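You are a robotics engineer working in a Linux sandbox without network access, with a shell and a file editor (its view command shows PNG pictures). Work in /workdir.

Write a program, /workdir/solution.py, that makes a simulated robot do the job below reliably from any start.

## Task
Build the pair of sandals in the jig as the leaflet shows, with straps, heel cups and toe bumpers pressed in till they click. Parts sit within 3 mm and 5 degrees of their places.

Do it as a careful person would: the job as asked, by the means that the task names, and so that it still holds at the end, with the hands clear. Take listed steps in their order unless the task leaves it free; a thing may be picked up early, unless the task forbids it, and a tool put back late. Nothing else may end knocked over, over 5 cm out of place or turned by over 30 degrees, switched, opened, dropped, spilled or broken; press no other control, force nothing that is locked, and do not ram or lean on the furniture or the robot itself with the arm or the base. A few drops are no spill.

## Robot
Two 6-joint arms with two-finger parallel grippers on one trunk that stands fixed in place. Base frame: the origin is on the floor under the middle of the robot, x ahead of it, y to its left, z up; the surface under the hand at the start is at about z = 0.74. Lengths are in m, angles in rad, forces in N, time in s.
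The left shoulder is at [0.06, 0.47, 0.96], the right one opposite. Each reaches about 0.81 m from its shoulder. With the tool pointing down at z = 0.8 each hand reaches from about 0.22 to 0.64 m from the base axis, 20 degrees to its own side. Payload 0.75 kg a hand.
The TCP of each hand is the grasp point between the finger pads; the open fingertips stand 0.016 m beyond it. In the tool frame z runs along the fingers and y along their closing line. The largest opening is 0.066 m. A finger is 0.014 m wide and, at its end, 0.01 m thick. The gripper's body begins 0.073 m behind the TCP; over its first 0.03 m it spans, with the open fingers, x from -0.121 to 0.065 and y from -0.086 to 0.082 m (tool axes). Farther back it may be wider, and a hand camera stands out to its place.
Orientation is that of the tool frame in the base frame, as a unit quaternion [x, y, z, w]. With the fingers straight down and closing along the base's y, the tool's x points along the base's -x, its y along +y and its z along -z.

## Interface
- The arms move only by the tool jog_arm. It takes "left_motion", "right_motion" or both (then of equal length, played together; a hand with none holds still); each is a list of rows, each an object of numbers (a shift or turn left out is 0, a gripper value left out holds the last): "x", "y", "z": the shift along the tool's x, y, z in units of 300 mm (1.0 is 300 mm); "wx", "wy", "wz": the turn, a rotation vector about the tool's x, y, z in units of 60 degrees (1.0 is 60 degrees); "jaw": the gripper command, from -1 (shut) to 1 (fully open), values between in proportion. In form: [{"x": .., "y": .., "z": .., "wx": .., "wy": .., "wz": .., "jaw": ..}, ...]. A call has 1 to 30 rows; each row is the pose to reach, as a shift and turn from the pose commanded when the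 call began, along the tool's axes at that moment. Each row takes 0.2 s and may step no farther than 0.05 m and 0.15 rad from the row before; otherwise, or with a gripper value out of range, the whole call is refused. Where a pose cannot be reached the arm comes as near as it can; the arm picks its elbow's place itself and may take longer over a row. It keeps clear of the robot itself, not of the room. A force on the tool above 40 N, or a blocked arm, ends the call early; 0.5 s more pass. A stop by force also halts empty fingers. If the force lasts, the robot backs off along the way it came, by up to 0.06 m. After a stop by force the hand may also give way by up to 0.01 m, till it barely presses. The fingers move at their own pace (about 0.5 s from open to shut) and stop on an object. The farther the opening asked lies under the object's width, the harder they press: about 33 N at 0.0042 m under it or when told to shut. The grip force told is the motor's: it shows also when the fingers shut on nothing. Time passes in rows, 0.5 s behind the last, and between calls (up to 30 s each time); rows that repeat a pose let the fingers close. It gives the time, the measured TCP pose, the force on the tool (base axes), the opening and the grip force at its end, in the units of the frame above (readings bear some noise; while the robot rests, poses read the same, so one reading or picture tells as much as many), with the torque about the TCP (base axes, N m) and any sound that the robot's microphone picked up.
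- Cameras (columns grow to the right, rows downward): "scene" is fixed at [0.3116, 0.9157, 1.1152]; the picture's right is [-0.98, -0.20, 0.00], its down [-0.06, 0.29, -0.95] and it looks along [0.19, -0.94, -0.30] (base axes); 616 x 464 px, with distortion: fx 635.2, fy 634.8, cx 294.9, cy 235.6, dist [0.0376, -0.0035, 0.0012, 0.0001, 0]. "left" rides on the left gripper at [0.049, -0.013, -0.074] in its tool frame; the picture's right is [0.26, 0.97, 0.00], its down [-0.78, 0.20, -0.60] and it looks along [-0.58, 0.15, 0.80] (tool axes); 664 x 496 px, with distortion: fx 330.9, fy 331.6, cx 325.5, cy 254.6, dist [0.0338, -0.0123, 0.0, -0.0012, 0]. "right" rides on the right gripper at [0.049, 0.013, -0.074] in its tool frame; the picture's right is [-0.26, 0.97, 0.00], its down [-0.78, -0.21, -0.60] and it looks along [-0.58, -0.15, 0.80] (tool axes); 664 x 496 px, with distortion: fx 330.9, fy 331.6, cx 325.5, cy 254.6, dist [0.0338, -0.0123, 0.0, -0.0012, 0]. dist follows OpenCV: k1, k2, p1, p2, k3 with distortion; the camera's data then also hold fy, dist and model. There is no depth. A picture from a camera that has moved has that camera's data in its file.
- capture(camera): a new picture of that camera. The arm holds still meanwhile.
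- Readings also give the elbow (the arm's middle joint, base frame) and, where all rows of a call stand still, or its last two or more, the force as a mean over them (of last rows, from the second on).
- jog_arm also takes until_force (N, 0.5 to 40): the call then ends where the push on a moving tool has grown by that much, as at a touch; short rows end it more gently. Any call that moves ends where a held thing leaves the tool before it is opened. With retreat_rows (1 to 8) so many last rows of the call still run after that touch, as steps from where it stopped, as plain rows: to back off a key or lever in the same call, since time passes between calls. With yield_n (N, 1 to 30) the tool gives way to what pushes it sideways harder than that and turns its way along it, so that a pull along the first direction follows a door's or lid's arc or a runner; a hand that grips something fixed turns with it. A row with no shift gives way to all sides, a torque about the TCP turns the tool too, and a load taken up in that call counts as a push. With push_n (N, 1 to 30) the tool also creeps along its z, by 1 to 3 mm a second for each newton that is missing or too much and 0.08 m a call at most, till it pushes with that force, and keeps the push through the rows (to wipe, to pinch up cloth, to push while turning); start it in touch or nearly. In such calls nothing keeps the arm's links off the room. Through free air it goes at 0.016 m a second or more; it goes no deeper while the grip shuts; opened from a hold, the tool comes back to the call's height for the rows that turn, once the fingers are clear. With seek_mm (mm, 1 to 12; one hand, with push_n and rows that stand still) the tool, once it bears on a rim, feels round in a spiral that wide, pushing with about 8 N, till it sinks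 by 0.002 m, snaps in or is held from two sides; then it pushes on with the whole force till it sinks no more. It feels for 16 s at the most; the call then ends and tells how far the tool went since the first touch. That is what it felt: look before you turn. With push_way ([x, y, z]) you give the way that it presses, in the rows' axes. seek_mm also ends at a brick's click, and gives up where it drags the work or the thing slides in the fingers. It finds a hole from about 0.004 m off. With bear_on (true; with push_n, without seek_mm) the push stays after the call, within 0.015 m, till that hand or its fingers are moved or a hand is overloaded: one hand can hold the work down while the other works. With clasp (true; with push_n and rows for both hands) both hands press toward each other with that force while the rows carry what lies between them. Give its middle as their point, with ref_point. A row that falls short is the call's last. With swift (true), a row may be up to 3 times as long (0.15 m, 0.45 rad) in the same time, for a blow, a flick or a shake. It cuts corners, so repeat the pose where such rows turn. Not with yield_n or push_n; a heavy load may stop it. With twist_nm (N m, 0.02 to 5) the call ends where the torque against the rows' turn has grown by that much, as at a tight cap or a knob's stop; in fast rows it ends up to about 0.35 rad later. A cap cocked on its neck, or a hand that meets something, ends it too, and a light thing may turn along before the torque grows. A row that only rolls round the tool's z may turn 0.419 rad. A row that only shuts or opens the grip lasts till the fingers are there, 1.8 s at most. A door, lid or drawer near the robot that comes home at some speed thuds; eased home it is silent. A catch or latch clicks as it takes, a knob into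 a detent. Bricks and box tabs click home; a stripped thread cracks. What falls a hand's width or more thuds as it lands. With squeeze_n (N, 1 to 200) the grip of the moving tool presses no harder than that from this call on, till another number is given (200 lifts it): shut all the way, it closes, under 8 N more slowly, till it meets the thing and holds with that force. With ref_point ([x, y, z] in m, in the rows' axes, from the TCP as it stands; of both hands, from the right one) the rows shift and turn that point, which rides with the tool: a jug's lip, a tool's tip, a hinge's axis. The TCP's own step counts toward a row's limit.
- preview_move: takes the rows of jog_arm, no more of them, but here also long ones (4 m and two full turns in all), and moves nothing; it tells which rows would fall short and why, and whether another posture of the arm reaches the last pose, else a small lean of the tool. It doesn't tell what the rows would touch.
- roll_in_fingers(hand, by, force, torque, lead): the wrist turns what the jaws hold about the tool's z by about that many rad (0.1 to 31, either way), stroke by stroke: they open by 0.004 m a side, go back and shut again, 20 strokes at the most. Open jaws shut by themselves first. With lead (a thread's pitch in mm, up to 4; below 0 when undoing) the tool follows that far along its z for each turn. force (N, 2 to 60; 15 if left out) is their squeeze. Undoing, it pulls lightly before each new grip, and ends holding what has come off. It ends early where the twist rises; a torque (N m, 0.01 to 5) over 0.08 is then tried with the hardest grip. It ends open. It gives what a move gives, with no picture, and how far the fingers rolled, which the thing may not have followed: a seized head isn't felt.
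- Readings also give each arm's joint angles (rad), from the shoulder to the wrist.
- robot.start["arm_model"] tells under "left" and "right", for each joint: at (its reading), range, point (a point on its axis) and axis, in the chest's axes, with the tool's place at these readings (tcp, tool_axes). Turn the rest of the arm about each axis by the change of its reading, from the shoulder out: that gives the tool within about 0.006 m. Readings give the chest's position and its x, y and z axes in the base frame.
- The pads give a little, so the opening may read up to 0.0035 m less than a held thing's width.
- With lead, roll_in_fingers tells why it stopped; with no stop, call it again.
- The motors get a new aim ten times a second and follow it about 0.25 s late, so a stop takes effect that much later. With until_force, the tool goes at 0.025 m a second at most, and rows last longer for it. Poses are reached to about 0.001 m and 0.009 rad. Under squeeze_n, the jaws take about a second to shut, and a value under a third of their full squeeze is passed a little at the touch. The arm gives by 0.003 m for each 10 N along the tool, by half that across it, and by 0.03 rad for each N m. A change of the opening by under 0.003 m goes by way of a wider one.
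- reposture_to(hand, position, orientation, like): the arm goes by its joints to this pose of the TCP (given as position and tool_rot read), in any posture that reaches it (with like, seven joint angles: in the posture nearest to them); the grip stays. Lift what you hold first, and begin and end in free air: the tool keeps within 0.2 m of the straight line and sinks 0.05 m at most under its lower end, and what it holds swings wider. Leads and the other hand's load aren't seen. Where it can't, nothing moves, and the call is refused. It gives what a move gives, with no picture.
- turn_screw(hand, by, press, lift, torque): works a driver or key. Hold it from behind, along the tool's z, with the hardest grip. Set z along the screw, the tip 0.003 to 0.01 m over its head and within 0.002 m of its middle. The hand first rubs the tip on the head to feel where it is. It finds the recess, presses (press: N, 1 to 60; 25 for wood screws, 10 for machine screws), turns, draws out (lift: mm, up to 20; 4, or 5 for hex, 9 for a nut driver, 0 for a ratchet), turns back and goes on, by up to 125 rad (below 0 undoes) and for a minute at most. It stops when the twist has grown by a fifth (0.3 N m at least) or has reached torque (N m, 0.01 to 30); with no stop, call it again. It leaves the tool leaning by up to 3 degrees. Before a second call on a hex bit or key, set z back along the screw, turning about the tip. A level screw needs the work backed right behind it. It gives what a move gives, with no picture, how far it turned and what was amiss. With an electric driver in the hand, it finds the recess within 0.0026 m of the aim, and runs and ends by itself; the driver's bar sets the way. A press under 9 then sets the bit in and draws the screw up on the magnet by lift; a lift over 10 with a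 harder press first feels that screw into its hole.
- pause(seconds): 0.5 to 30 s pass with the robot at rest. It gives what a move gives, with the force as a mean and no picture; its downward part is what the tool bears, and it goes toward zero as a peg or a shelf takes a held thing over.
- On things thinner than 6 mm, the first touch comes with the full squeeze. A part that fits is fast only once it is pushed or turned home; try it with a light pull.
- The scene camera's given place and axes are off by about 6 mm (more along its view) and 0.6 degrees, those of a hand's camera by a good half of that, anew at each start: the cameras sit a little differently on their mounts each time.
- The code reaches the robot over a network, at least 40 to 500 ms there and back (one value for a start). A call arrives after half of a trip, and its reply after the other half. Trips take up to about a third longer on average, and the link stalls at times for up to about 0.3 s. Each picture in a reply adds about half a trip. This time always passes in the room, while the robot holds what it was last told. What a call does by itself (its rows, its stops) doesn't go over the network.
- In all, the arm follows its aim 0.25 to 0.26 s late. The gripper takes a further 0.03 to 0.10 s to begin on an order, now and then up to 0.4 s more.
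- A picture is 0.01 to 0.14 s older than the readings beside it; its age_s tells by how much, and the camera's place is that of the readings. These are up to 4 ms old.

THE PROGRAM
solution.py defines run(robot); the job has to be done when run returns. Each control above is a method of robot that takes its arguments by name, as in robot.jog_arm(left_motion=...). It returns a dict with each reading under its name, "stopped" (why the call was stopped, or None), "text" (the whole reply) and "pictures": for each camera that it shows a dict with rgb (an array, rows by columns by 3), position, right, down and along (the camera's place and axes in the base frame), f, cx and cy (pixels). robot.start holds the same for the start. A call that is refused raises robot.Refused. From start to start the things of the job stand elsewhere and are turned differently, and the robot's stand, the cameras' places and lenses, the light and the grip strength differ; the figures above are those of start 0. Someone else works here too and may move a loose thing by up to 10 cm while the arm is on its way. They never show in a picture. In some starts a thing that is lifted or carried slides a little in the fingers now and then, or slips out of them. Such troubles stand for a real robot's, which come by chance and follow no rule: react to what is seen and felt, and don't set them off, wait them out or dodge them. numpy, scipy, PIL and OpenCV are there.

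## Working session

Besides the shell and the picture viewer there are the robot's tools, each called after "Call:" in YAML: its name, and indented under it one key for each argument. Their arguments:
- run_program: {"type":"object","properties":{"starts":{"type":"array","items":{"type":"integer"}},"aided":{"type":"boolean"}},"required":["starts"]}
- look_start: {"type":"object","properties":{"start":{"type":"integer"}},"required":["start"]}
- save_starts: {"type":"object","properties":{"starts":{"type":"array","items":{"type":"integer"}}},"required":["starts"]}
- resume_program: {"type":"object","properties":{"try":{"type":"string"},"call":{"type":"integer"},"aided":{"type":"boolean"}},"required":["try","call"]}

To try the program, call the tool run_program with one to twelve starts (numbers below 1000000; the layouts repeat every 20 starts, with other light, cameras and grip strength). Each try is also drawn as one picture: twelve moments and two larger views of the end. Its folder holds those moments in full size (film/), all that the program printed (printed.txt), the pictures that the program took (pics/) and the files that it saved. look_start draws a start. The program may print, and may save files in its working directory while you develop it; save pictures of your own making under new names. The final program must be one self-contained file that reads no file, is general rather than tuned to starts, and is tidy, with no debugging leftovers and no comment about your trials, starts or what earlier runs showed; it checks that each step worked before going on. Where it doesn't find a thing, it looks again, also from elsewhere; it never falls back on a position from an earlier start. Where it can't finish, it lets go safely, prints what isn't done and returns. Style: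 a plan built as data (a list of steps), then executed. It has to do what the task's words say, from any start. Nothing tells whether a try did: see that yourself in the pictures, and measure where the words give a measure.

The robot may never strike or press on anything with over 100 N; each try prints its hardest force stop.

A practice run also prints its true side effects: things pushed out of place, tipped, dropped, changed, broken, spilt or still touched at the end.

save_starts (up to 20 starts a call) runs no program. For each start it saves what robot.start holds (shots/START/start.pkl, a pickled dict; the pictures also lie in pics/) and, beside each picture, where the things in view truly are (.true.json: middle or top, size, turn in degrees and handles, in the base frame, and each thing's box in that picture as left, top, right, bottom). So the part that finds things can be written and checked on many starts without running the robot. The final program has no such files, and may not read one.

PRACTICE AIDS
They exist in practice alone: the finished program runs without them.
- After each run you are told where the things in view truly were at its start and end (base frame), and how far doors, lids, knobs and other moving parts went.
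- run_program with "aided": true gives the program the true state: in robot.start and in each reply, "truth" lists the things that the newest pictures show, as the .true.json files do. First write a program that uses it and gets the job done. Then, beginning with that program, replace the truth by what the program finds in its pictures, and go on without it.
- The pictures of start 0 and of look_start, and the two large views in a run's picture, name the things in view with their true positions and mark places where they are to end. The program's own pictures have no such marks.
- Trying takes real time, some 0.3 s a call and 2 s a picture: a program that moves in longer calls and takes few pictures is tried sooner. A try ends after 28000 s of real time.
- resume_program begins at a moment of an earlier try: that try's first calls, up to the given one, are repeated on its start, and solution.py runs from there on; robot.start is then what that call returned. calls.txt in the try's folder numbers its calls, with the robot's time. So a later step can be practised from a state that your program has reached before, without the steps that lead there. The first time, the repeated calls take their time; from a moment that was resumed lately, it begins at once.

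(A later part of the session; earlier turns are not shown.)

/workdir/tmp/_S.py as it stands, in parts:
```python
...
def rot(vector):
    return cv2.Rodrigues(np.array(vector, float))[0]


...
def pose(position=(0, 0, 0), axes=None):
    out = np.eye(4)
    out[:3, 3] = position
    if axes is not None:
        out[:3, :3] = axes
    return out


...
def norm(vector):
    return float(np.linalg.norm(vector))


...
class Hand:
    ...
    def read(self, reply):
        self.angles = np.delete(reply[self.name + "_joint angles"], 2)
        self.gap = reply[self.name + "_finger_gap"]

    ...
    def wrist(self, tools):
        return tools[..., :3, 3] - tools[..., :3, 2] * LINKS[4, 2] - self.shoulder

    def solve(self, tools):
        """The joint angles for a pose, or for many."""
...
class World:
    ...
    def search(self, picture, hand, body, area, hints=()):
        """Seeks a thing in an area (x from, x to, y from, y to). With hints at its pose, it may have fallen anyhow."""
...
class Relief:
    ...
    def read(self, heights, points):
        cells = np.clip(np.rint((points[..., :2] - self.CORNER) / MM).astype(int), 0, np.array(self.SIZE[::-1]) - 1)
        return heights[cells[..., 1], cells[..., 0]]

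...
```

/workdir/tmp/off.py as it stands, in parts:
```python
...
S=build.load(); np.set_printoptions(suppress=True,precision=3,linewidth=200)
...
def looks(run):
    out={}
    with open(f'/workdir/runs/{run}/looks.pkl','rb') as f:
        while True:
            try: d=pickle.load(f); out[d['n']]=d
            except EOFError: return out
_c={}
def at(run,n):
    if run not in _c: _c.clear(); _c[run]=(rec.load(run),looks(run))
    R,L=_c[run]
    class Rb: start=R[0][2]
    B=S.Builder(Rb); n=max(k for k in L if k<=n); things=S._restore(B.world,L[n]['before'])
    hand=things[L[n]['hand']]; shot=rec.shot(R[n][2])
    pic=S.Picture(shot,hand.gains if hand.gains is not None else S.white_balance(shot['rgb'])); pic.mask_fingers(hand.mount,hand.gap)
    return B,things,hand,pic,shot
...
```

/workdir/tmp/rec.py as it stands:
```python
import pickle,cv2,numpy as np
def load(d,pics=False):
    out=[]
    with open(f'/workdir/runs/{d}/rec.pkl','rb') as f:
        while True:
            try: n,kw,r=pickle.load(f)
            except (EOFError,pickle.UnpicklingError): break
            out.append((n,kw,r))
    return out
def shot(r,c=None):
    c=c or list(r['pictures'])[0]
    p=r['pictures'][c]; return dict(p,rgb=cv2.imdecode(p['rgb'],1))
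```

```bash
cd /workdir; ls runs/022_start9; awk '/STEP cycle/{f=1} f' runs/022_start9/log.txt | cut -c1-170 | head -90
```

```text
calls.txt
film
film.png
log.txt
looks.pkl
pics
printed.txt
rec.pkl
solution.py
[114] == STEP cycle heel cup 1
[114] plan left heel cup right [ 6. 19. 32.  8. 45.  0.] (55, 0) cost 168 start 24 end 53 site 0 1
[117] seen 0.96 [-0.1  0.   0.   0.  -0.   0.2]
[118] reach [ 1.4  1.2  3.6 -0.3 -0.5  0. ]
[119] reach [ 0.9 -0.7 -0.8 -0.1 -0.5 -0.1]
[120] gap 0.0066 0.008
[121] held 0.77 [ 1.2  0.9  0.5  0.5 -0.4 -0.8]
[122] drawn [-3.8 -3.9  4.1] 0.0069
Trouble: the left heel cup is stuck.
[130] examine left heel cup 0.95 [-0.5  0.5  0.3 -0.1  0.3 -0.6]
[132] examine left heel cup 0.91 [-0.3 -0.3  0.   0.1 -0.1  0.1]
[132] located left heel cup True [ 0.6369 -0.0199  0.7632] [-0.  0. -3.]
[132] plan left heel cup right [ 6. 19. 32.  8. 45.  0.] (55, 0) cost 174 start 24 end 59 site 0 1
[135] seen 0.96 [-0.1  0.  -0.   0.   0.   0.6]
[137] reach [ 2.1  0.7  4.6  0.5 -0.5  0.1]
[138] reach [-0.9  1.6  1.   0.2 -0.1  0.1]
[139] gap 0.0064 0.008
[140] held 0.83 [ 0.5  0.4  1.3  0.7  0.5 -4.3]
[141] drawn [-3.2 -3.8  4.8] 0.0065
Trouble: the left heel cup is stuck.
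[149] examine left heel cup 0.95 [-0.5  0.4  0.3 -0.1  0.1 -0.5]
[151] examine left heel cup 0.91 [-0.3 -0.5  0.1  0.1 -0.1  0.1]
[151] located left heel cup True [ 0.6369 -0.0204  0.7633] [-0.  0. -3.]
[151] plan left heel cup right [ 6. 19. 32.  8. 45.  0.] (55, 0) cost 173 start 24 end 58 site 0 1
[154] seen 0.92 [ 0.1 -0.  -0.   0.   0.1  0.5]
[155] reach [ 0.5  1.1  0.3  0.2 -0.1  0. ]
[156] gap 0.007 0.008
[157] held 0.85 [ 1.3  1.2  0.5 -0.  -0.  -3.8]
[158] drawn [-2.  -4.2  5. ] 0.0068
Trouble: the left heel cup is stuck.
[166] examine left heel cup 0.95 [-0.3  0.2  0.2 -0.   0.1 -0.4]
[168] examine left heel cup 0.9 [-0.4 -0.3  0.1  0.1 -0.1  0.1]
[168] located left heel cup True [ 0.637  -0.02    0.7632] [-0.  0. -2.]
[168] plan left heel cup right [ 6. 19. 32.  8. 45.  0.] (55, 0) cost 172 start 24 end 57 site 0 1
[171] seen 0.97 [ 0.1 -0.1  0.   0.   0.   0.6]
[172] reach [ 1.3  0.6  2.1  0.4 -0.6 -0. ]
[173] reach [ 0.5  0.4  2.6  0.2 -0.   0. ]
[174] reach [-0.   0.1 -0.5 -0.3 -0.1 -0.1]
[175] gap 0.0069 0.008
[176] held 0.86 [ 0.5  0.4  0.2  0.2 -0.3 -2.8]
[177] drawn [-2.4 -3.9  4.7] 0.0069
Trouble: the left heel cup is stuck.
[185] examine left heel cup 0.94 [-0.3  0.4  0.1 -0.1  0.1 -0.6]
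[187] examine left heel cup 0.9 [-0.5 -0.4  0.2  0.1 -0.1  0.1]
[187] located left heel cup True [ 0.6378 -0.0201  0.7632] [-0.  0. -2.]
[187] plan left heel cup right [ 6. 19. 32.  8. 45.  0.] (55, 0) cost 173 start 24 end 58 site 0 1
[190] seen 0.96 [ 0.1  0.2 -0.   0.   0.1  0.4]
[192] reach [ 1.4  0.2  1.8  0.4 -0.3 -0.2]
[193] reach [ 0.8  1.4  1.9 -0.  -0.6 -0.2]
[194] reach [ 3.1 -2.7  0.9 -0.1 -0.3 -0.1]
[195] reach [ 1.  -0.8 -0.1  0.3 -0.1 -0.1]
[196] gap 0.0075 0.008
[197] held 0.88 [-0.2 -0.6 -1.   0.9 -0.2 -2.5]
[198] drawn [-0.4  3.  36.6] 0.0075
[207] hover 4 [-0.7 -0.8 20.8 -0.1  0.2  0.3] 0.76
[208] sink 13.03 1.5 [-2.5 -0.9  6.2 -0.2  0.6  0.1] 1
[209] sink 0 4 [-0.7  1.1 -0.4  0.1 -0.2  0.1] 1
[211] placed left heel cup [-0.6  1.1  0.3  0.1  0.3  0.5] 0.95 1
[211] back [-0.6  1.1  0.3  0.1  0.2  0.5]
[211] == STEP cycle heel cup 1
[211] plan left heel cup right [ 6. 19. 32.  8. 50.  0.] (61, 0) cost 168 start 32 end 33 site 0 1
[213] seen 0.91 [-0.4  0.7  0.  -0.  -0.   0.3]
[214] reach [-0.4  0.8  1.5 -0.   0.2 -0.1]
[215] gap 0.0077 0.008
[216] held 0.34 [-0.3  1.4  0.3  0.1  0.3 -0.1]
[217] drawn [-1.9 -5.1  4.9] 0.0078
Trouble: the left heel cup is stuck.
[225] examine left heel cup 0.93 [-0.4  0.2  0.2 -0.1 -0.  -0.5]
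[227] examine left heel cup 0.91 [-0.2  0.   0.1  0.1 -0.1  0.1]
[227] located left heel cup True [ 0.6376 -0.0191  0.7633] [-0.  0. -1.]
[227] plan left heel cup right [ 6. 19. 32.  8. 50.  0.] (61, 0) cost 166 start 27 end 36 site 0 1
[230] seen 0.92 [-0.1 -0.  -0.1  0.   0.1  0.2]
[232] reach [-1.   1.2  0.2  0.   0.1  0.3]
[233] gap 0.0082 0.008
[234] held 0.91 [ 0.4  0.6  0.4  1.6 -0.3 -2.6]
[235] drawn [ 1.2  1.6 35.5] 0.0065
   !! [239] None None REACH [1.3, -1.5, -1.2] [5.4, 1.6, -2.1]
   !! [240] None None REACH [0.4, -1.2, -0.1] [1.9, 1.8, -3.9]
[244] hover 4 [ 1.2  2.2 27.3  0.6 -0.4  0.3] 0.68
[250] hover 4 [ 0.5 -0.4 21.6 -0.3 -0.1  0.1] 0.71
[251] sink 13.03 1.5 [-1.2  1.2 11.3 -0.1  0.1  0.3] 1
[252] sink 0 4 [ 1.1  0.9  0.4  0.2 -0.2  0.1] 1
[254] placed left heel cup [ 0.4  1.2  0.1 -0.  -0.2  0.3] 0.97 1
[254] back [ 0.4  1.2  0.1 -0.  -0.2  0.3]
[254] == STEP cycle heel cup 1
[254] plan left heel cup right [ 6. 19. 32.  8. 50.  0.] (61, 0) cost 168 start 27 end 37 site 0 1
[258] seen 0.89 [-0.2  0.6  0.  -0.   0.   0.2]
[259] reach [0.9 0.7 2.3 0.1 0.  0.1]
[260] reach [-0.5  0.4  0.8 -0.1 -0.3  0.3]
[261] gap 0.0082 0.008
```

```bash
cd /workdir; awk '/STEP cycle/{f=1} f' runs/022_start9/log.txt | grep -v examine | cut -c1-150 | tail -62
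```

```text
[254] placed left heel cup [ 0.4  1.2  0.1 -0.  -0.2  0.3] 0.97 1
[254] back [ 0.4  1.2  0.1 -0.  -0.2  0.3]
[254] == STEP cycle heel cup 1
[254] plan left heel cup right [ 6. 19. 32.  8. 50.  0.] (61, 0) cost 168 start 27 end 37 site 0 1
[258] seen 0.89 [-0.2  0.6  0.  -0.   0.   0.2]
[259] reach [0.9 0.7 2.3 0.1 0.  0.1]
[260] reach [-0.5  0.4  0.8 -0.1 -0.3  0.3]
[261] gap 0.0082 0.008
[262] held 0.66 [ 0.   1.   0.2  0.  -0.6 -0.5]
[263] drawn [ 0.   1.4 33.9] 0.0061
[272] hover 4 [ 1.6 -0.4 21.5 -0.4  0.1  0.3] 0.65
[276] hover 2 [ 0.6 -1.2 19.7  0.   0.2 -0.1] 0.72
[278] hover 0 [ 0.1 -0.4 19.7 -0.2  0.3  0.2] 0.73
[279] sink 13.03 1.5 [ 1.   1.9 18.2  0.2 -0.6  0.4] 1
[280] sink 13.03 2 [-0.3 -3.2 18.   0.1 -0.4 -0.3] 1
[281] sink 13.03 2 [ 2.6  1.3 18.3 -0.  -0.8  0.1] 1
[282] blocked [ 3.5 -0.1 18.4 -1.8 -2.   0.3]
[286] hover 2 [-1.   0.6 20.3 -0.2 -0.3  0. ] 0.73
[289] hover 1 [ 0.3  0.3 21.3  0.3 -0.4 -0. ] 0.7
[290] sink 13.03 1.5 [-0.7 -1.3  9.1 -0.4  0.4  0.1] 1
[291] sink 0 4 [-0.5  1.  -0.5 -0.1  0.1  0.2] 1
[293] placed left heel cup [ 0.2 -0.   0.1 -0.  -0.1  0.1] 0.97 1
[293] back [ 0.2 -0.   0.1 -0.  -0.1  0.1]
[293] == STEP fit heel cup 1
[293] plan left heel cup right [ 6. 19. 32.  8. 45.  0.] (52, 0) cost 136 start 29 end 22 site 0 1
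[295] seen 0.95 [ 0.  -0.2  0.   0.   0.   0.1]
[296] reach [ 1.7  1.8 12.   0.2 -0.9  0. ]
[297] reach [ 3.6  0.7 11.3  1.  -1.1 -0.1]
Trouble: the right hand did not get to the left heel cup.
[306] located left heel cup True [ 0.6375 -0.0202  0.7633] [-0.  0. -2.]
[306] plan left heel cup right [ 6. 19. 32.  8. 45.  0.] (52, 0) cost 165 start 27 end 22 site 0 1
[309] seen 0.98 [ 0.1  0.1 -0.  -0.   0.   0.4]
[311] reach [ 3.2  3.6 18.1  0.8 -1.3  0.1]
[312] reach [ 2.6  1.  13.3  0.1 -0.9  0.1]
Trouble: the right hand did not get to the left heel cup.
[321] located left heel cup True [ 0.6374 -0.0202  0.7633] [-0.  0. -2.]
[321] plan left heel cup right [ 6. 19. 32.  8. 45.  0.] (52, 0) cost 194 start 27 end 22 site 0 1
[324] seen 0.96 [ 0.1  0.2 -0.1 -0.   0.   0.4]
[326] reach [ 2.8  2.2 14.5  0.5 -1.   0.3]
[327] reach [ 1.4  3.1 12.   0.6 -1.   0.4]
Trouble: the right hand did not get to the left heel cup.
[336] located left heel cup True [ 0.6373 -0.0202  0.7633] [-0.  0. -2.]
[336] plan left heel cup right [ 6. 19. 32.  8. 45.  0.] (52, 0) cost 224 start 26 end 22 site 0 1
[339] seen 0.96 [ 0.1  0.2 -0.  -0.   0.1  0.4]
[341] reach [ 2.4  2.  14.1  0.9 -0.9  0.3]
[342] reach [ 1.6  3.8 14.   0.9 -1.1  0.2]
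Trouble: the right hand did not get to the left heel cup.
[351] located left heel cup True [ 0.6375 -0.0202  0.7633] [-0.  0. -2.]
[351] plan left heel cup right [ 6. 19. 32.  8. 45.  0.] (52, 0) cost 255 start 27 end 22 site 0 1
[351] plan left heel cup right [ 6. 19. 32.  8. 45.  0.] (52, 0) cost 255 start 27 end 22 site 0 98
[354] seen 0.95 [-0.1 -0.3 -0.   0.   0.   0.6]
[356] reach [ 3.5  1.7 19.2  0.8 -1.1  0.1]
[357] reach [ 3.5  2.9 19.5  0.8 -1.3  0.1]
Trouble: the right hand did not get to the left heel cup.
[366] located left heel cup True [ 0.6376 -0.0201  0.7632] [-0.  0. -2.]
[366] plan left heel cup right [ 6. 19. 32.  8. 45.  0.] (52, 0) cost 285 start 28 end 22 site 0 1
[366] plan left heel cup right [ 6. 19. 32.  8. 45.  0.] (52, 0) cost 285 start 28 end 22 site 0 98
[369] seen 0.96 [-0.  -0.3  0.   0.1  0.   0.8]
[371] reach [ 3.3  3.4 20.6  1.1 -1.3  0.4]
[372] reach [ 2.4  3.5 18.4  0.7 -1.3  0.2]
Trouble: the right hand did not get to the left heel cup.
Not done: left shank, right shank, left heel cushion, right heel cushion, left ball cushion, right ball cushion, left heel cup, left toe bumper, right
```

```bash
cd /workdir; awk '/STEP cycle/{f=1} f' runs/022_start1/log.txt | grep -v -e examine -e hover | cut -c1-150 | head -120
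```

```text
[421] == STEP cycle heel cup 1
[421] plan left heel cup right [ 6. 19. 32.  8. 45.  0.] (55, 3) cost 178 start 24 end 24 site 0 1
[424] seen 0.92 [-0.2 -0.   0.1  0.   0.   0.3]
[425] reach [ 2.2  0.5  5.1  0.4 -0.7 -0.1]
[426] reach [ 0.3  0.3  0.3 -0.1 -0.3 -0. ]
[427] gap 0.0061 0.008
[428] held 0.26 [ 0.5  2.2  2.9  0.6 -0.3  0.1]
[429] drawn [-1.7 -0.7 26.3] 0.0062
[437] sink 13.03 1.5 [-0.5 -1.6  9.  -0.1  0.   0. ] 1
[438] sink 0 4 [-0.9  0.6 -0.7  0.2 -0.2  0. ] 1
[440] placed left heel cup [0.  0.1 0.2 0.1 0.1 0.7] 0.91 1
[440] back [0.  0.1 0.2 0.1 0.1 0.7]
[440] == STEP cycle heel cup 1
[440] plan left heel cup right [ 6. 19. 32.  8. 45.  0.] (55, 3) cost 178 start 24 end 24 site 0 1
[442] seen 0.91 [-0.   0.1  0.   0.   0.   0.2]
[443] reach [ 1.1  0.2 -0.2  0.2 -0.1  0.2]
[444] gap 0.0066 0.008
[445] held 0.71 [ 1.2  1.2 -0.1  0.5 -0.2 -0.7]
[446] drawn [-2.8 -1.3 23.5] 0.0063
[457] sink 13.03 1.5 [-1.7 -0.7 10.8 -0.3  0.2  0. ] 1
[458] sink 0 4 [-0.1 -0.2  0.2 -0.1 -0.2 -0.1] 1
[460] placed left heel cup [-0.4 -0.8  0.2  0.2  0.2  1.7] 0.92 1
[460] back [-0.4 -0.8  0.2  0.2  0.2  1.7]
[460] == STEP cycle heel cup 1
[460] plan left heel cup right [ 6. 19. 32.  8. 50.  0.] (61, 0) cost 177 start 27 end 47 site 0 1
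[462] seen 0.8 [-0.2 -0.2  0.   0.  -0.   0.3]
[463] reach [ 0.1  2.1  2.1  0.4 -0.6  0. ]
[464] reach [ 1.3  0.9  4.9  0.5 -0.5  0.2]
[465] reach [ 1.6  0.6  3.2  0.4 -0.1 -0.1]
Trouble: the right hand did not get to the left heel cup.
[474] located left heel cup True [ 0.6488 -0.0054  0.7634] [-0.  0.  0.]
[474] plan left heel cup right [ 6. 19. 32.  8. 50.  0.] (61, 0) cost 175 start 27 end 45 site 0 1
[479] seen 0.93 [ 0.4 -0.2 -0.1 -0.   0.2  0.2]
[480] reach [-0.1  0.5  1.1  0.1 -0.4  0.2]
[481] gap 0.008 0.008
[482] held 0.95 [ 0.6  0.4  1.8  0.4 -0.  -2.3]
[483] drawn [-2.6  1.7 26.6] 0.0063
   !! [487] None None REACH [1.6, -2.2, -0.6] [4.6, 1.5, -3.2]
   !! [488] None None REACH [0.4, -0.6, -0.1] [8.4, 2.4, -3.3]
   !! [489] None None REACH [1.3, -0.7, -0.3] [7.3, 3.9, -4.1]
   !! [490] None None REACH [0.0, -0.9, -1.1] [6.4, 3.0, -2.7]
   !! [493] None None REACH [0.7, -0.9, -0.4] [0.7, -0.3, -0.9]
   !! [497] None None REACH [-0.2, 0.0, -0.5] [-1.6, 0.9, 7.3]
   !! [498] None None REACH [1.4, -0.6, -0.7] [2.7, 3.8, 0.2]
   !! [500] None None REACH [0.2, -0.5, -0.2] [0.8, 2.7, 0.4]
   !! [501] None None REACH [0.8, -0.6, 0.0] [3.7, 4.5, -1.0]
   !! [502] None None REACH [0.5, -0.8, -0.5] [1.6, 1.2, 1.1]
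   !! [503] None None REACH [0.9, 0.2, -0.4] [-2.2, -2.4, -2.4]
   !! [504] None None REACH [-0.7, -0.5, -0.4] [6.8, 10.1, -2.7]
   !! [506] None None REACH [-0.1, -0.7, -0.8] [-0.7, -2.1, -1.4]
   !! [507] None None REACH [-0.1, 0.3, -0.5] [7.5, 10.1, -3.3]
   !! [508] None None REACH [0.2, -0.5, -1.1] [6.4, 9.5, -3.4]
   !! [509] None None REACH [0.1, -1.2, -1.1] [6.9, 9.8, -2.5]
   !! [510] None None REACH [-0.3, -0.9, 0.9] [6.7, 8.9, -2.8]
   !! [512] None None REACH [0.0, -0.4, -0.9] [6.5, 9.0, -2.8]
   !! [513] None None REACH [-0.8, -0.6, 0.1] [5.4, 8.4, -3.4]
   !! [514] None None REACH [-0.4, -0.1, -0.2] [6.2, 9.0, -3.4]
   !! [515] None None REACH [0.3, -0.1, -0.4] [6.7, 8.7, -2.9]
   !! [516] None None REACH [-0.8, 0.6, 0.5] [5.5, 8.7, -3.4]
   !! [518] None None REACH [0.6, -0.3, -0.1] [5.8, 8.6, -3.2]
   !! [519] None None REACH [-0.8, -0.4, 0.3] [1.3, 3.0, -1.9]
   !! [520] None None REACH [0.3, 0.0, -0.6] [6.2, 8.1, -2.4]
   !! [521] None None REACH [0.2, 0.0, 0.6] [6.8, 8.1, -3.8]
   !! [522] None None REACH [-0.8, 0.1, -0.4] [6.0, 8.2, -3.4]
   !! [524] None None REACH [1.2, -0.3, -0.2] [4.1, 5.7, -2.4]
   !! [525] None None REACH [0.5, -0.2, 0.5] [4.0, 5.9, -2.3]
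   !! [526] None None REACH [-0.4, -0.6, 0.0] [6.8, 8.8, -3.7]
   !! [527] None None REACH [0.0, 0.2, 0.0] [5.0, 8.4, -2.8]
   !! [528] None None REACH [-0.4, -0.5, -0.1] [6.1, 8.0, -3.8]
   !! [530] None None REACH [0.1, -1.0, 0.7] [5.8, 7.3, -3.3]
   !! [531] None None REACH [0.4, -0.4, 0.1] [3.5, 5.8, -3.9]
   !! [532] None None REACH [-0.7, 0.5, -0.3] [6.1, 7.4, -3.1]
   !! [533] None None REACH [0.1, 0.0, -0.5] [5.2, 6.9, -3.1]
   !! [534] None None REACH [-0.2, -0.3, -0.2] [5.1, 7.0, -3.4]
   !! [536] None None REACH [0.8, -0.2, -1.3] [5.8, 8.6, -3.4]
   !! [537] None None REACH [-0.7, -0.4, 0.2] [4.7, 8.3, -3.1]
   !! [538] None None REACH [-0.2, -0.1, 0.0] [5.6, 7.5, -2.8]
   !! [539] None None REACH [-0.3, -0.5, 0.3] [5.6, 6.9, -2.6]
   !! [540] None None REACH [-0.1, -0.7, -0.7] [5.3, 7.2, -2.5]
   !! [542] None None REACH [-0.1, 0.4, 0.1] [5.5, 7.6, -3.1]
   !! [543] None None REACH [-0.5, -0.2, -1.0] [6.6, 7.5, -3.2]
   !! [544] None None REACH [-0.2, 0.7, -0.4] [3.2, 3.6, -2.1]
   !! [545] None None REACH [0.0, 0.2, 0.1] [3.1, 3.9, -3.4]
   !! [546] None None REACH [-0.3, 0.6, 0.1] [4.7, 6.2, -2.9]
   !! [548] None None REACH [0.1, -0.4, 0.7] [5.7, 6.1, -3.3]
   !! [549] None None REACH [0.2, 0.7, -0.2] [5.8, 6.9, -3.5]
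   !! [550] None None REACH [0.1, 0.1, -0.6] [4.5, 7.8, -2.8]
   !! [551] None None REACH [0.2, 0.1, -0.4] [5.9, 6.5, -2.7]
   !! [552] None None REACH [0.0, 0.1, 0.0] [4.9, 6.4, -2.7]
   !! [554] None None REACH [1.1, -0.6, -0.4] [6.0, 6.3, -2.8]
   !! [555] None None REACH [0.7, -0.8, -0.4] [5.5, 7.8, -2.3]
   !! [556] None None REACH [-1.2, -0.6, -0.1] [5.2, 7.0, -3.4]
   !! [557] None None REACH [-0.2, -0.8, -0.2] [4.7, 5.9, -3.4]
   !! [558] None None REACH [0.6, 0.8, -0.3] [5.0, 7.2, -2.7]
   !! [560] None None REACH [-0.3, -1.2, 0.8] [5.9, 6.2, -2.7]
   !! [561] None None REACH [-0.5, -0.6, 0.8] [4.2, 6.0, -3.0]
   !! [562] None None REACH [0.3, 0.6, 0.3] [5.0, 7.0, -3.0]
   !! [563] None None REACH [-1.1, -0.2, -0.4] [5.3, 7.1, -2.3]
   !! [564] None None REACH [0.0, 0.4, -0.3] [4.8, 6.6, -1.9]
   !! [566] None None REACH [0.8, 0.3, -0.2] [5.9, 6.9, -3.4]
   !! [567] None None REACH [0.5, 0.0, 0.3] [5.4, 6.8, -2.2]
   !! [568] None None REACH [-0.5, 0.3, 0.2] [4.0, 4.7, -3.0]
   !! [569] None None REACH [0.2, 0.3, 0.1] [5.1, 6.3, -3.1]
   !! [570] None None REACH [0.3, 0.2, 0.0] [3.5, 6.9, -2.6]
   !! [572] None None REACH [0.8, 0.6, 0.1] [4.5, 6.1, -2.4]
   !! [573] None None REACH [-0.2, 0.1, 0.1] [3.3, 4.9, -2.4]
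   !! [574] None None REACH [0.4, -0.8, -0.4] [4.6, 6.5, -1.7]
   !! [575] None None REACH [-0.5, -0.8, -0.1] [3.6, 6.2, -2.0]
   !! [576] None None REACH [-0.4, 0.3, 0.4] [4.3, 6.1, -3.3]
   !! [578] None None REACH [-0.1, 0.0, -1.0] [4.4, 5.8, -2.8]
   !! [579] None None REACH [0.0, 0.3, 0.8] [4.1, 5.4, -2.4]
   !! [580] None None REACH [0.8, 0.0, 0.1] [4.9, 5.5, -2.9]
   !! [581] None None REACH [0.2, 1.0, 0.7] [4.6, 7.3, -3.7]
   !! [582] None None REACH [-0.2, -0.4, -0.5] [4.1, 4.4, -3.6]
   !! [584] None None REACH [0.7, 0.9, -0.3] [4.7, 6.6, -4.0]
   !! [585] None None REACH [-0.2, -0.2, 0.2] [4.6, 5.6, -3.4]
   !! [586] None None REACH [0.1, 0.2, 0.2] [4.5, 6.7, -2.9]
   !! [587] None None REACH [1.9, -0.1, -0.1] [4.8, 6.2, -2.7]
   !! [588] None None REACH [-0.5, -0.2, 0.1] [4.6, 6.6, -3.8]
   !! [590] None None REACH [-0.7, -0.3, -0.3] [3.9, 6.8, -3.1]
```

```bash
cd /workdir/tmp; cat off.py | head -70; cat > t20.py <<'E'
import pickle,sys
def recs(run):
    f=open(f'../runs/{run}/rec.pkl','rb'); out=[]
    while True:
        try: out.append(pickle.load(f))
        except EOFError: return out
if __name__=='__main__':
    r=recs(sys.argv[1])
    for n in map(int,sys.argv[2:]):
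        name,kw,x=r[n]
        print(n,name,x.get('right_joint angles'),x.get('right_position'),x.get('right_contact_force'),x.get('right_torque'),x.get('right_elbow'))
E
python t20.py 022_start9 259 260 294 296 297 298 311 312 313 371 372
```

```text
"""offline helper: S module with dev state restore"""
import sys,pickle,re; sys.path[:0]=['/workdir/tmp','/workdir']
import rec,build,numpy as np,cv2
S=build.load(); np.set_printoptions(suppress=True,precision=3,linewidth=200)
dev=open('/workdir/dev.py').read()
exec(dev[dev.index('_name = lambda'):dev.index('_look, _do')],S.__dict__)
S.World.note=lambda s,*a: print(*[tuple(np.round(np.hstack([np.ravel(v) for v in x[:1]]),0).tolist()) if isinstance(x,S.Hold) else x for x in a])
def looks(run):
    out={}
    with open(f'/workdir/runs/{run}/looks.pkl','rb') as f:
        while True:
            try: d=pickle.load(f); out[d['n']]=d
            except EOFError: return out
_c={}
def at(run,n):
    if run not in _c: _c.clear(); _c[run]=(rec.load(run),looks(run))
    R,L=_c[run]
    class Rb: start=R[0][2]
    B=S.Builder(Rb); n=max(k for k in L if k<=n); things=S._restore(B.world,L[n]['before'])
    hand=things[L[n]['hand']]; shot=rec.shot(R[n][2])
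    pic=S.Picture(shot,hand.gains if hand.gains is not None else S.white_balance(shot['rgb'])); pic.mask_fingers(hand.mount,hand.gap)
    return B,things,hand,pic,shot
def draw(B,hand,pic,shot,bodies,label='',crop=None,scale=1):
    W=B.world; im=shot['rgb'][...,::-1].copy(); im=cv2.resize(im,None,fx=2,fy=2,interpolation=cv2.INTER_CUBIC)
    back=S.inverse(hand.camera); views={o:back@W.place(o) for o in W.known()}
    for b in bodies:
        if b.pose is None: continue
        for x,y in pic.contour(b,list(views),views).pixel: cv2.circle(im,(int(x*2+1),int(y*2+1)),1,(0,255,255),-1)
    if crop: im=im[2*crop[1]:2*crop[3],2*crop[0]:2*crop[2]]
    im=cv2.resize(im,None,fx=scale/2,fy=scale/2,interpolation=cv2.INTER_AREA); cv2.putText(im,label,(4,14),0,.45,(255,255,255),1); return im
def sheet(ims,n,name='m1.png'):
    ims=ims+[ims[0]*0]*(-len(ims)%n); cv2.imwrite(name,np.vstack([np.hstack(ims[i:i+n]) for i in range(0,len(ims),n)]))
def relook(run,n):
    B,T,h,p,shot=at(run,n); L=_c[run][1]; n=max(k for k in L if k<=n); d=L[n]
    class Rb:
        def capture(self,camera): return {'pictures':{camera:shot}}
        Refused=KeyError
    B.world.link.robot=Rb()
    return B,T,h,p,shot,(lambda:B.world.look(h,None if T[d['subject']] is h.load else T[d['subject']],([d['extra']]*int(d['extra'].any()) if isinstance(d['extra'],np.ndarray) else d['extra']),d['distance']))
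259 jog_arm [0.641, 1.171, 0.0, 0.812, 1.107, 0.209, -1.185] [0.6362, 0.005, 0.8059] [-1.1, -1.0, 2.4] [0.02, 0.05, 0.06] [0.2991, -0.292, 1.0226]
260 jog_arm [0.642, 1.168, 0.0, 0.824, 1.14, 0.204, -1.227] [0.6342, 0.0064, 0.8048] [-3.2, -1.1, 3.0] [-0.05, 0.03, 0.07] [0.3016, -0.2897, 1.0241]
294 jog_arm [0.67, 1.166, 0.0, 0.654, 0.229, 0.407, -0.257] [0.6361, 0.0086, 0.8302] [-8.2, -5.3, 2.0] [0.03, -0.05, -0.01] [0.293, -0.2838, 1.0231]
296 jog_arm [0.672, 1.183, 0.0, 0.66, 0.223, 0.367, -0.257] [0.6379, 0.0088, 0.82] [-2.3, -1.8, 1.4] [-0.05, 0.03, -0.01] [0.2932, -0.2805, 1.0176]
297 jog_arm [0.667, 1.185, 0.0, 0.665, 0.257, 0.351, -0.284] [0.6383, 0.0083, 0.8188] [3.8, 2.7, 0.1] [-0.02, 0.07, 0.01] [0.2957, -0.2854, 1.0178]
298 jog_arm [0.67, 1.185, 0.0, 0.66, 0.239, 0.367, -0.267] [0.6367, 0.009, 0.8196] [-4.1, -3.8, 0.7] [0.06, -0.06, 0.03] [0.2943, -0.2836, 1.0172]
311 jog_arm [0.672, 1.182, 0.0, 0.646, 0.222, 0.374, -0.251] [0.6392, 0.0113, 0.8271] [-8.1, -5.9, 2.4] [0.06, -0.03, 0.0] [0.2943, -0.2839, 1.0205]
312 jog_arm [0.67, 1.183, 0.0, 0.653, 0.216, 0.379, -0.251] [0.6385, 0.0082, 0.8214] [-2.2, -1.7, 0.2] [-0.05, 0.04, 0.03] [0.2972, -0.2852, 1.021]
313 jog_arm [0.67, 1.183, 0.0, 0.668, 0.225, 0.368, -0.257] [0.637, 0.0078, 0.8159] [-4.7, -3.4, 0.3] [-0.09, 0.06, 0.04] [0.2972, -0.2852, 1.021]
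371 jog_arm [0.667, 1.175, 0.0, 0.653, 0.267, 0.374, -0.298] [0.6391, 0.0104, 0.8286] [-7.9, -4.5, 2.5] [0.02, -0.04, -0.02] [0.2939, -0.2844, 1.0217]
372 jog_arm [0.67, 1.176, 0.0, 0.656, 0.246, 0.372, -0.279] [0.6374, 0.0105, 0.826] [-7.0, -5.2, 1.4] [0.03, -0.03, -0.03] [0.2946, -0.2839, 1.0206]
```

```bash
cd /workdir/tmp; cat > t21.py <<'E'
from off import *
import sys
def chain(run,first,last,name='right'):
    B,T,h,p,shot=at(run,first); R,L=_c[run] if False else __import__('off')._c[run]
    n0=max(k for k in L if k<=first); h=T[name]; cmd=h.command
    print('trim',h.trim[:10],'lag',h.lag)
    for n in range(n0+1,last+1):
        nm,kw,x=R[n]
        if nm!='jog_arm' or name+'_motion' not in kw: continue
        r=kw[name+'_motion'][-1]
        cmd=cmd@S.pose(np.array([r['x'],r['y'],r['z']])*.3,S.rot(np.array([r['wx'],r['wy'],r['wz']])*60*S.DEG))
        a=np.delete(x[name+'_joint angles'],2)
        print(n,'cmd',h.solve(cmd),'read-cmd',a-h.solve(cmd),'wrist',round(S.norm(h.wrist(cmd)),4),x[name+'_contact_force'],'REACH'*('out of reach' in x['text']))
if __name__=='__main__': chain(sys.argv[1],int(sys.argv[2]),int(sys.argv[3]))
E
python t21.py 022_start9 295 299; python t21.py 022_start9 258 263;  python t21.py 022_start9 117 123
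```

```text
trim [-0.025 -0.003  0.008  0.007  0.023 -0.034  0.    -0.002 -0.012 -0.019] lag [ 0.002 -0.052 -0.025 -0.004  0.005 -0.     0.004  0.032  0.019  0.002  0.002  0.003  0.054  0.025  0.018  0.047 -0.003  0.001 -0.005]
296 cmd [ 0.667  1.218  0.652  0.245  0.369 -0.271] read-cmd [ 0.005 -0.035  0.008 -0.022 -0.002  0.014] wrist 0.5904 [-2.3, -1.8, 1.4] 
297 cmd [ 0.665  1.219  0.655  0.257  0.366 -0.283] read-cmd [ 0.002 -0.034  0.01  -0.    -0.015 -0.001] wrist 0.5901 [3.8, 2.7, 0.1] 
298 cmd [ 0.668  1.218  0.647  0.242  0.375 -0.267] read-cmd [ 0.002 -0.033  0.013 -0.003 -0.008  0.   ] wrist 0.5907 [-4.1, -3.8, 0.7] 
299 cmd [ 0.668  1.107  0.639  0.206  0.45  -0.224] read-cmd [ 0.004 -0.009  0.024 -0.007 -0.014  0.001] wrist 0.5912 [1.2, -0.3, -2.2] 
trim [-0.025 -0.004  0.008  0.007  0.023 -0.034  0.    -0.002 -0.01  -0.013] lag [-0.001 -0.038 -0.029 -0.005 -0.004  0.001  0.004  0.032  0.018  0.002  0.002  0.003  0.055  0.023  0.016  0.053 -0.005  0.003  0.002]
259 cmd [ 0.637  1.208  0.805  1.105  0.214 -1.185] read-cmd [ 0.004 -0.037  0.007  0.002 -0.005  0.   ] wrist 0.5782 [-1.1, -1.0, 2.4] 
260 cmd [ 0.638  1.206  0.813  1.124  0.211 -1.205] read-cmd [ 0.004 -0.038  0.011  0.016 -0.007 -0.022] wrist 0.5775 [-3.2, -1.1, 3.0] 
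261 cmd [ 0.638  1.206  0.813  1.124  0.211 -1.205] read-cmd [ 0.004 -0.037  0.009  0.033 -0.012 -0.039] wrist 0.5775 [-3.1, -2.9, 2.8] 
263 cmd [ 0.638  1.103  0.849  1.022  0.226 -1.102] read-cmd [ 0.004 -0.002 -0.001  0.03  -0.008 -0.034] wrist 0.5741 [4.8, 2.3, -4.7] 
trim [-0.025 -0.009  0.009  0.006  0.026 -0.035  0.007 -0.01   0.002 -0.006] lag [-0.001  0.001 -0.004  0.005  0.    -0.005  0.005  0.028  0.027  0.002  0.003  0.004  0.046  0.021  0.025  0.049 -0.001 -0.    -0.   ]
118 cmd [ 0.675  1.163  0.717  0.335  0.255 -0.364] read-cmd [-0.003  0.013  0.011 -0.023  0.014  0.018] wrist 0.5856 [-4.8, -3.8, 2.1] 
119 cmd [ 0.673  1.161  0.733  0.366  0.245 -0.393] read-cmd [-0.003  0.014  0.014 -0.026  0.005  0.021] wrist 0.5843 [-6.2, -4.6, 3.7] 
120 cmd [ 0.673  1.161  0.733  0.366  0.245 -0.393] read-cmd [-0.005  0.017  0.005  0.004  0.008 -0.003] wrist 0.5843 [-3.9, -2.8, 2.5] 
122 cmd [ 0.669  1.072  0.764  0.346  0.281 -0.365] read-cmd [-0.002  0.076  0.004 -0.013 -0.     0.011] wrist 0.5818 [16.7, 8.7, -10.0] 
123 cmd [ 0.669  1.147  0.729  0.39   0.25  -0.416] read-cmd [-0.004  0.015  0.018 -0.01   0.017  0.008] wrist 0.5847 [-6.6, -4.2, 1.6] 
```

```bash
cd /workdir/tmp; python t21.py 022_start9 234 252 | cut -c1-170; python - <<'E'
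from t20 import recs
r=recs('022_start9')
for n in (239,240): print(n,len(r[n][1]['right_motion']),r[n][2]['text'][:700].split('time')[0])
r=recs('022_start1')
for n in (487,488,489,520): print(n,len(r[n][1]['right_motion']),r[n][2]['text'][:700].split('time')[0], r[n][2]['right_joint angles'])
print(r[0][2]['arm_model']['right'])
E
```

```text
trim [-0.026 -0.004  0.008  0.007  0.024 -0.034  0.001 -0.004 -0.009 -0.011] lag [-0.003 -0.006  0.005  0.005 -0.001 -0.008  0.004  0.033  0.016  0.002  0.002  0.003  0.0
235 cmd [ 0.645  1.055  0.837  1.029  0.222 -1.102] read-cmd [-0.003  0.048  0.001 -0.011 -0.     0.009] wrist 0.5752 [4.4, 1.8, -4.7] 
236 cmd [ 0.694  0.857  1.143  1.53   0.145 -1.594] read-cmd [-0.005  0.044  0.007  0.037 -0.    -0.038] wrist 0.5395 [3.1, 2.4, -3.8] 
237 cmd [ 0.646  1.099  0.842  1.062  0.165 -1.096] read-cmd [ 0.002  0.013  0.017 -0.001  0.006 -0.004] wrist 0.5747 [-4.1, -1.7, 3.5] 
239 cmd [ 0.738  1.093  0.861 -0.95   0.121  1.013] read-cmd [-0.045 -0.013  0.033  1.123 -0.053 -1.165] wrist 0.5729 [5.4, 1.6, -2.1] REACH
240 cmd [ 0.783  1.122  0.794 -1.14   0.23   1.241] read-cmd [-0.074 -0.04   0.08   0.8   -0.165 -0.862] wrist 0.5792 [1.9, 1.8, -3.9] REACH
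241 cmd [ 0.811  1.153  0.74  -1.141  0.313  1.262] read-cmd [-0.069 -0.085  0.131  0.11  -0.18  -0.169] wrist 0.5838 [0.0, -0.8, 0.1] 
242 cmd [ 0.8    1.181  0.75  -1.116  0.303  1.241] read-cmd [-0.069 -0.088  0.117  0.21  -0.177 -0.281] wrist 0.583 [-1.5, -3.0, 3.0] 
243 cmd [ 0.8    1.188  0.754 -1.123  0.306  1.252] read-cmd [-0.07  -0.088  0.117  0.16  -0.18  -0.229] wrist 0.5827 [-1.8, -3.2, 3.1] 
245 cmd [ 0.8    1.192  0.748 -1.117  0.312  1.247] read-cmd [-0.067 -0.092  0.123  0.122 -0.179 -0.191] wrist 0.5831 [-2.1, -3.5, 3.6] 
246 cmd [ 0.798  1.195  0.745 -1.107  0.312  1.236] read-cmd [-0.067 -0.09   0.122  0.116 -0.178 -0.187] wrist 0.5833 [-2.6, -3.9, 4.0] 
247 cmd [ 0.798  1.193  0.747 -1.098  0.311  1.228] read-cmd [-0.068 -0.09   0.12   0.159 -0.177 -0.231] wrist 0.5832 [-2.1, -4.6, 3.8] 
248 cmd [ 0.798  1.194  0.751 -1.109  0.311  1.24 ] read-cmd [-0.068 -0.093  0.122  0.167 -0.184 -0.235] wrist 0.5828 [-1.9, -2.9, 2.9] 
249 cmd [ 0.8    1.199  0.748 -1.112  0.313  1.244] read-cmd [-0.069 -0.092  0.123  0.142 -0.175 -0.213] wrist 0.5831 [-1.4, -3.1, 4.0] 
251 cmd [ 0.8    1.221  0.745 -1.142  0.31   1.282] read-cmd [-0.067 -0.094  0.121  0.109 -0.183 -0.184] wrist 0.5834 [-0.4, -1.4, 3.0] 
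252 cmd [ 0.791  1.253  0.744 -1.187  0.304  1.333] read-cmd [-0.06  -0.096  0.104  0.032 -0.185 -0.111] wrist 0.5835 [-4.3, -2.4, 7.5] 
239 13 
240 9 
487 11  [0.681, 1.072, 0.0, 0.918, 0.276, 0.07, -0.346]
488 12  [0.686, 1.021, 0.0, 0.942, 0.215, 0.042, -0.279]
489 9  [0.689, 1.018, 0.0, 0.944, 0.162, 0.019, -0.222]
520 30  [0.944, 1.086, 0.0, 0.838, 0.813, -1.257, -3.061]
{'at': [0.89972, 0.25813, 0.0, 1.457, 0.0, 1.44688, 0.89326], 'range': [[-3.05433, 3.05433], [-1.81514, 1.22173], [0.0, 0.0], [0.03491, 3.10669], [-3.05433, 3.05433], [-1.8326, 2.19911], [-3.05433, 3.05433]], 'point': [[0.06, -0.47, -0.0481], [0.06, -0.47, 0.0], [0.06, -0.47, 0.0], [0.1434, -0.3649, 0.2748], [0.2665, -0.2099, 0.2461], [0.3281, -0.1324, 0.2317], [0.3267, -0.1341, 0.127]], 'axis': [[0.0, 0.0, 1.0], [-0.7831, 0.6219, 0.0], [0.0, 0.0, 0.0], [-0.7831, 0.6219, 0.0], [0.6154, 0.775, -0.1439], [-0.7831, 0.6219, 0.0001], [-0.0128, -0.016, -0.9998]], 'slides': [False, False, False, False, False, False, False], 'tcp': [0.3256, -0.1356, 0.032], 'tool_axes': [[-0.9999, -0.0056, 0.0121], [-0.0058, 0.9999, -0.016], [-0.012, -0.016, -0.9998]]}
```

```bash
cd /workdir/runs; for r in 020 021 022; do for d in ${r}_start*; do echo -n "${d#*_start}:$(grep -c REACH $d/log.txt)/$(grep -c 'left the tool' $d/log.txt) "; done; echo; done; grep -h -B2 -A1 REACH 020_start*/log.txt 021_start*/log.txt | cut -c1-140 | head -60
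```

```text
0:0/0 1:0/1 11:0/0 16:0/0 17:0/0 18:0/1 19:0/0 2:0/0 3:0/0 5:0/0 6:0/0 8:0/1 
0:0/1 1:0/0 10:0/1 11:0/0 2:0/0 3:0/0 4:0/0 5:0/0 6:0/5 7:0/0 8:0/0 9:0/2 
0:0/0 1:1092/0 10:0/2 11:1/1 13:0/0 14:0/0 15:0/0 18:0/3 3:0/0 6:0/1 7:0/0 9:2/0 
```

```bash
cd /workdir/runs; for d in 022_start*; do echo "$d: $(awk '/STEP fit heel cup 1/{f=1} f' $d/log.txt | grep -E 'plan|drawn|Trouble|blocked' | sed -E 's/\[[0-9]+\] //; s/plan left heel cup//; s/cost.*//; s/Trouble: the//; s/left heel cup//' | head -8 | tr '\n' '|' | cut -c1-330)"; done
```

```text
022_start0:  right [ 6. 19. 32.  8. 45.  0.] (52, 3) |drawn [-1.1  0.1 28.2] 0.0065|
022_start1:  right [ 8.  0. 22. 46. -6.  0.] (67, 0) | right [ 8.  0. 22. 46. -6.  0.] (67, 0) | right [ 8.  0. 22. 46. -6.  0.] (67, 0) | right [ 8.  0. 22. 46. -6.  0.] (67, 0) | right [ 8.  0. 22. 46. -6.  0.] (67, 0) | right [ 8.  0. 22. 46. -6.  0.] (67, 0) | right [ 8.  0. 22. 46. -6.  0.] (67, 0) | right [ 8.  0. 22. 46. -6.  0.] (67
022_start10:  right [ 6. 19. 32.  8. 45.  0.] (52, 3) | right [ 5. 18. 31.  8. 32.  0.] (55, 3) | right hand did not get to the .| right [ 6. 19. 32.  8. 45.  0.] (52, 3) | left [  6. -19.  32.   8. -45.   0.] (58, 3) |drawn [-2.  -0.2 24.2] 0.0062| left [ 8.  0. 22. 46.  0.  0.] (10, 0) |drawn [-0.9  0.2 24.8] 0.0467|
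022_start11:  right [ 6. 19. 32.  8. 45.  0.] (52, 3) | right hand did not get to the .| right [ 6. 19. 32.  8. 45.  0.] (52, 3) | right hand did not get to the .| right [ 6. 19. 32.  8. 45.  0.] (52, 3) |drawn [-0.8 -1.1 25.4] 0.0062|
022_start13:  right [ 6. 19. 32.  8. 45.  0.] (52, 0) |drawn [-2.4 -6.1  5.5] 0.0072|  is stuck.| right [ 6. 19. 32.  8. 45.  0.] (52, 0) |drawn [ 0.8  0.  31.2] 0.0064|
022_start14:  right [ 6. 19. 32.  8. 45.  0.] (52, 3) |drawn [-0.2 -0.1 27.4] 0.0062|
022_start15:  right [ 6. 19. 32.  8. 45.  0.] (52, 0) |drawn [-0.9 -0.3 29.1] 0.0076|
022_start18:  right [ 6. 19. 32.  8. 45.  0.] (52, 3) | left [  6. -19.  32.   8. -45.   0.] (58, 3) | left hand did not get to the .| right [ 6. 19. 32.  8. 45.  0.] (52, 3) | right [ 6. 19. 32.  8. 45.  0.] (52, 3) | right hand did not get to the .| right [ 6. 19. 32.  8. 45.  0.] (52, 3) | right [ 6. 19. 32.  8. 45.  0.] (52, 3) |
022_start3:  right [ 6. 19. 32.  8. 45.  0.] (55, 0) | right [ 6. 19. 32.  8. 45.  0.] (55, 0) |drawn [-3.  -4.8  3.2] 0.007|  is stuck.| right [ 6. 19. 32.  8. 45.  0.] (55, 0) | right [ 6. 19. 32.  8. 45.  0.] (55, 0) |drawn [-1.6 -3.8  3.5] 0.0073|  is stuck.|
022_start6:  right [ 6. 19. 32.  8. 45.  0.] (55, 0) | right [ 6. 19. 32.  8. 45.  0.] (55, 0) |drawn [-1.9  0.7 28.4] 0.0062|
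022_start7:  right [ 6. 19. 32.  8. 45.  0.] (52, 3) | right [ 6. 19. 32.  8. 45.  0.] (52, 3) |drawn [-2.   0.2 25.6] 0.0062|
022_start9:  right [ 6. 19. 32.  8. 45.  0.] (52, 0) | right hand did not get to the .| right [ 6. 19. 32.  8. 45.  0.] (52, 0) | right hand did not get to the .| right [ 6. 19. 32.  8. 45.  0.] (52, 0) | right hand did not get to the .| right [ 6. 19. 32.  8. 45.  0.] (52, 0) | right hand did not get to the .|
```

```bash
cd /workdir/tmp; cat > t22.py <<'E'
from off import *
import sys
for run in sys.argv[1:]:
    L=looks(run); log=open(f'../runs/{run}/log.txt').read().splitlines()
    ev=[]
    last=0
    for l in log:
        m=re.search(r'\[(\d+)\]',l)
        if m: last=int(m.group(1))
        if 'left the tool' in l or 'did not get' in l or 'REACH' in l: ev.append((last,l[:75]))
    print(run)
    for n,l in ev[:7]:
        a=max(k for k in L if k<=n); b=min([k for k in L if k>n+10] or [max(L)])
        f=lambda k:np.r_[L[k]['before']['hands']['right']['lag'][[1,2,4,16,17,18]]]
        print('  ',n,l,f(a),'->',f(b))
E
python t22.py 022_start10 022_start11 022_start18 022_start6 020_start1 020_start8 020_start18; grep -h "left the tool" ../runs/022_start10/log.txt | head -2
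```

```text
022_start10
   94    !! [94] stopped in row 5 (right hand): the held thing left the tool; the [ 0.     0.001  0.001 -0.001  0.002 -0.   ] -> [-0.008 -0.009  0.001 -0.002 -0.001  0.002]
   173    !! [173] stopped in row 12 (right hand): the held thing left the tool; t [-0.021  0.001  0.002 -0.     0.003 -0.   ] -> [-0.033  0.004 -0.007 -0.     0.003 -0.002]
   245 Trouble: the right hand did not get to the left heel cup. [-0.045  0.002 -0.    -0.002  0.003 -0.009] -> [-0.043  0.001  0.002  0.002  0.002 -0.005]
022_start11
   133    !! [133] stopped in row 1 (right hand): the held thing left the tool; th [-0.003 -0.003  0.    -0.001  0.003 -0.002] -> [-0.02  -0.011 -0.01  -0.001  0.001  0.003]
   153    !! [153] None None REACH [1.2, -0.5, -0.9] [2.8, 4.2, -4.4] [-0.024 -0.014 -0.008  0.    -0.002 -0.   ] -> [-0.035 -0.019 -0.001 -0.002  0.001  0.002]
   206 Trouble: the right hand did not get to the left heel cup. [-0.035 -0.023  0.001 -0.004  0.004  0.001] -> [-0.043 -0.016  0.001 -0.004  0.004 -0.003]
   221 Trouble: the right hand did not get to the left heel cup. [-0.043 -0.016  0.001 -0.004  0.004 -0.003] -> [-0.044 -0.013  0.001 -0.005  0.006 -0.001]
022_start18
   55    !! [55] stopped in row 10 (left hand): the held thing left the tool; the [-0.001  0.001 -0.001 -0.001  0.    -0.   ] -> [-0.001  0.001 -0.001 -0.001  0.    -0.   ]
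   129    !! [129] stopped in row 10 (right hand): the held thing left the tool; t [ 0.001 -0.004 -0.001 -0.     0.    -0.002] -> [-0.017 -0.014 -0.014 -0.003 -0.     0.002]
   147    !! [147] stopped in row 11 (right hand): the held thing left the tool; t [-0.019 -0.015 -0.014 -0.     0.001  0.003] -> [-0.032 -0.    -0.01  -0.001  0.002 -0.002]
   238 Trouble: the left hand did not get to the left heel cup. [-0.036 -0.001 -0.003 -0.001  0.002 -0.008] -> [-0.038  0.    -0.004 -0.001  0.003 -0.008]
   251 Trouble: the right hand did not get to the left heel cup. [-0.038  0.    -0.004 -0.001  0.003 -0.008] -> [-0.039  0.002 -0.004 -0.002  0.003 -0.007]
   265 Trouble: the right hand did not get to the left heel cup. [-0.039  0.002 -0.004 -0.002  0.003 -0.007] -> [-0.039  0.001 -0.004 -0.005  0.005 -0.008]
   279 Trouble: the right hand did not get to the left heel cup. [-0.039  0.001 -0.004 -0.005  0.005 -0.008] -> [-0.038 -0.008  0.008 -0.003  0.003 -0.01 ]
022_start6
   198    !! [198] stopped in row 13 (right hand): the held thing left the tool; t [-0.013  0.011 -0.004  0.002 -0.002 -0.003] -> [-0.033 -0.002 -0.015  0.003 -0.004  0.001]
020_start1
   232    !! [232] stopped in row 6 (right hand): the held thing left the tool; th [-0.001 -0.003  0.002  0.001 -0.     0.003] -> [-0.013 -0.014  0.003 -0.003 -0.004 -0.002]
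020_start8
   390    !! [390] stopped in row 5 (left hand): the held thing left the tool; the [-0.004  0.001  0.001 -0.     0.004  0.006] -> [-0.004  0.001  0.001 -0.     0.004  0.006]
020_start18
   239    !! [239] stopped in row 7 (right hand): the held thing left the tool; th [-0.007  0.    -0.002 -0.     0.001 -0.001] -> [-0.013 -0.005 -0.008 -0.001 -0.001 -0.002]
   !! [94] stopped in row 5 (right hand): the held thing left the tool; the commanded pose is now the measured one None  [1.0, -0.3, 0.3] [0.9, 0.0, 0.3]
   !! [173] stopped in row 12 (right hand): the held thing left the tool; the commanded pose is now the measured one None  [0.6, 0.2, 0.5] [-0.8, -0.2, 0.2]
```

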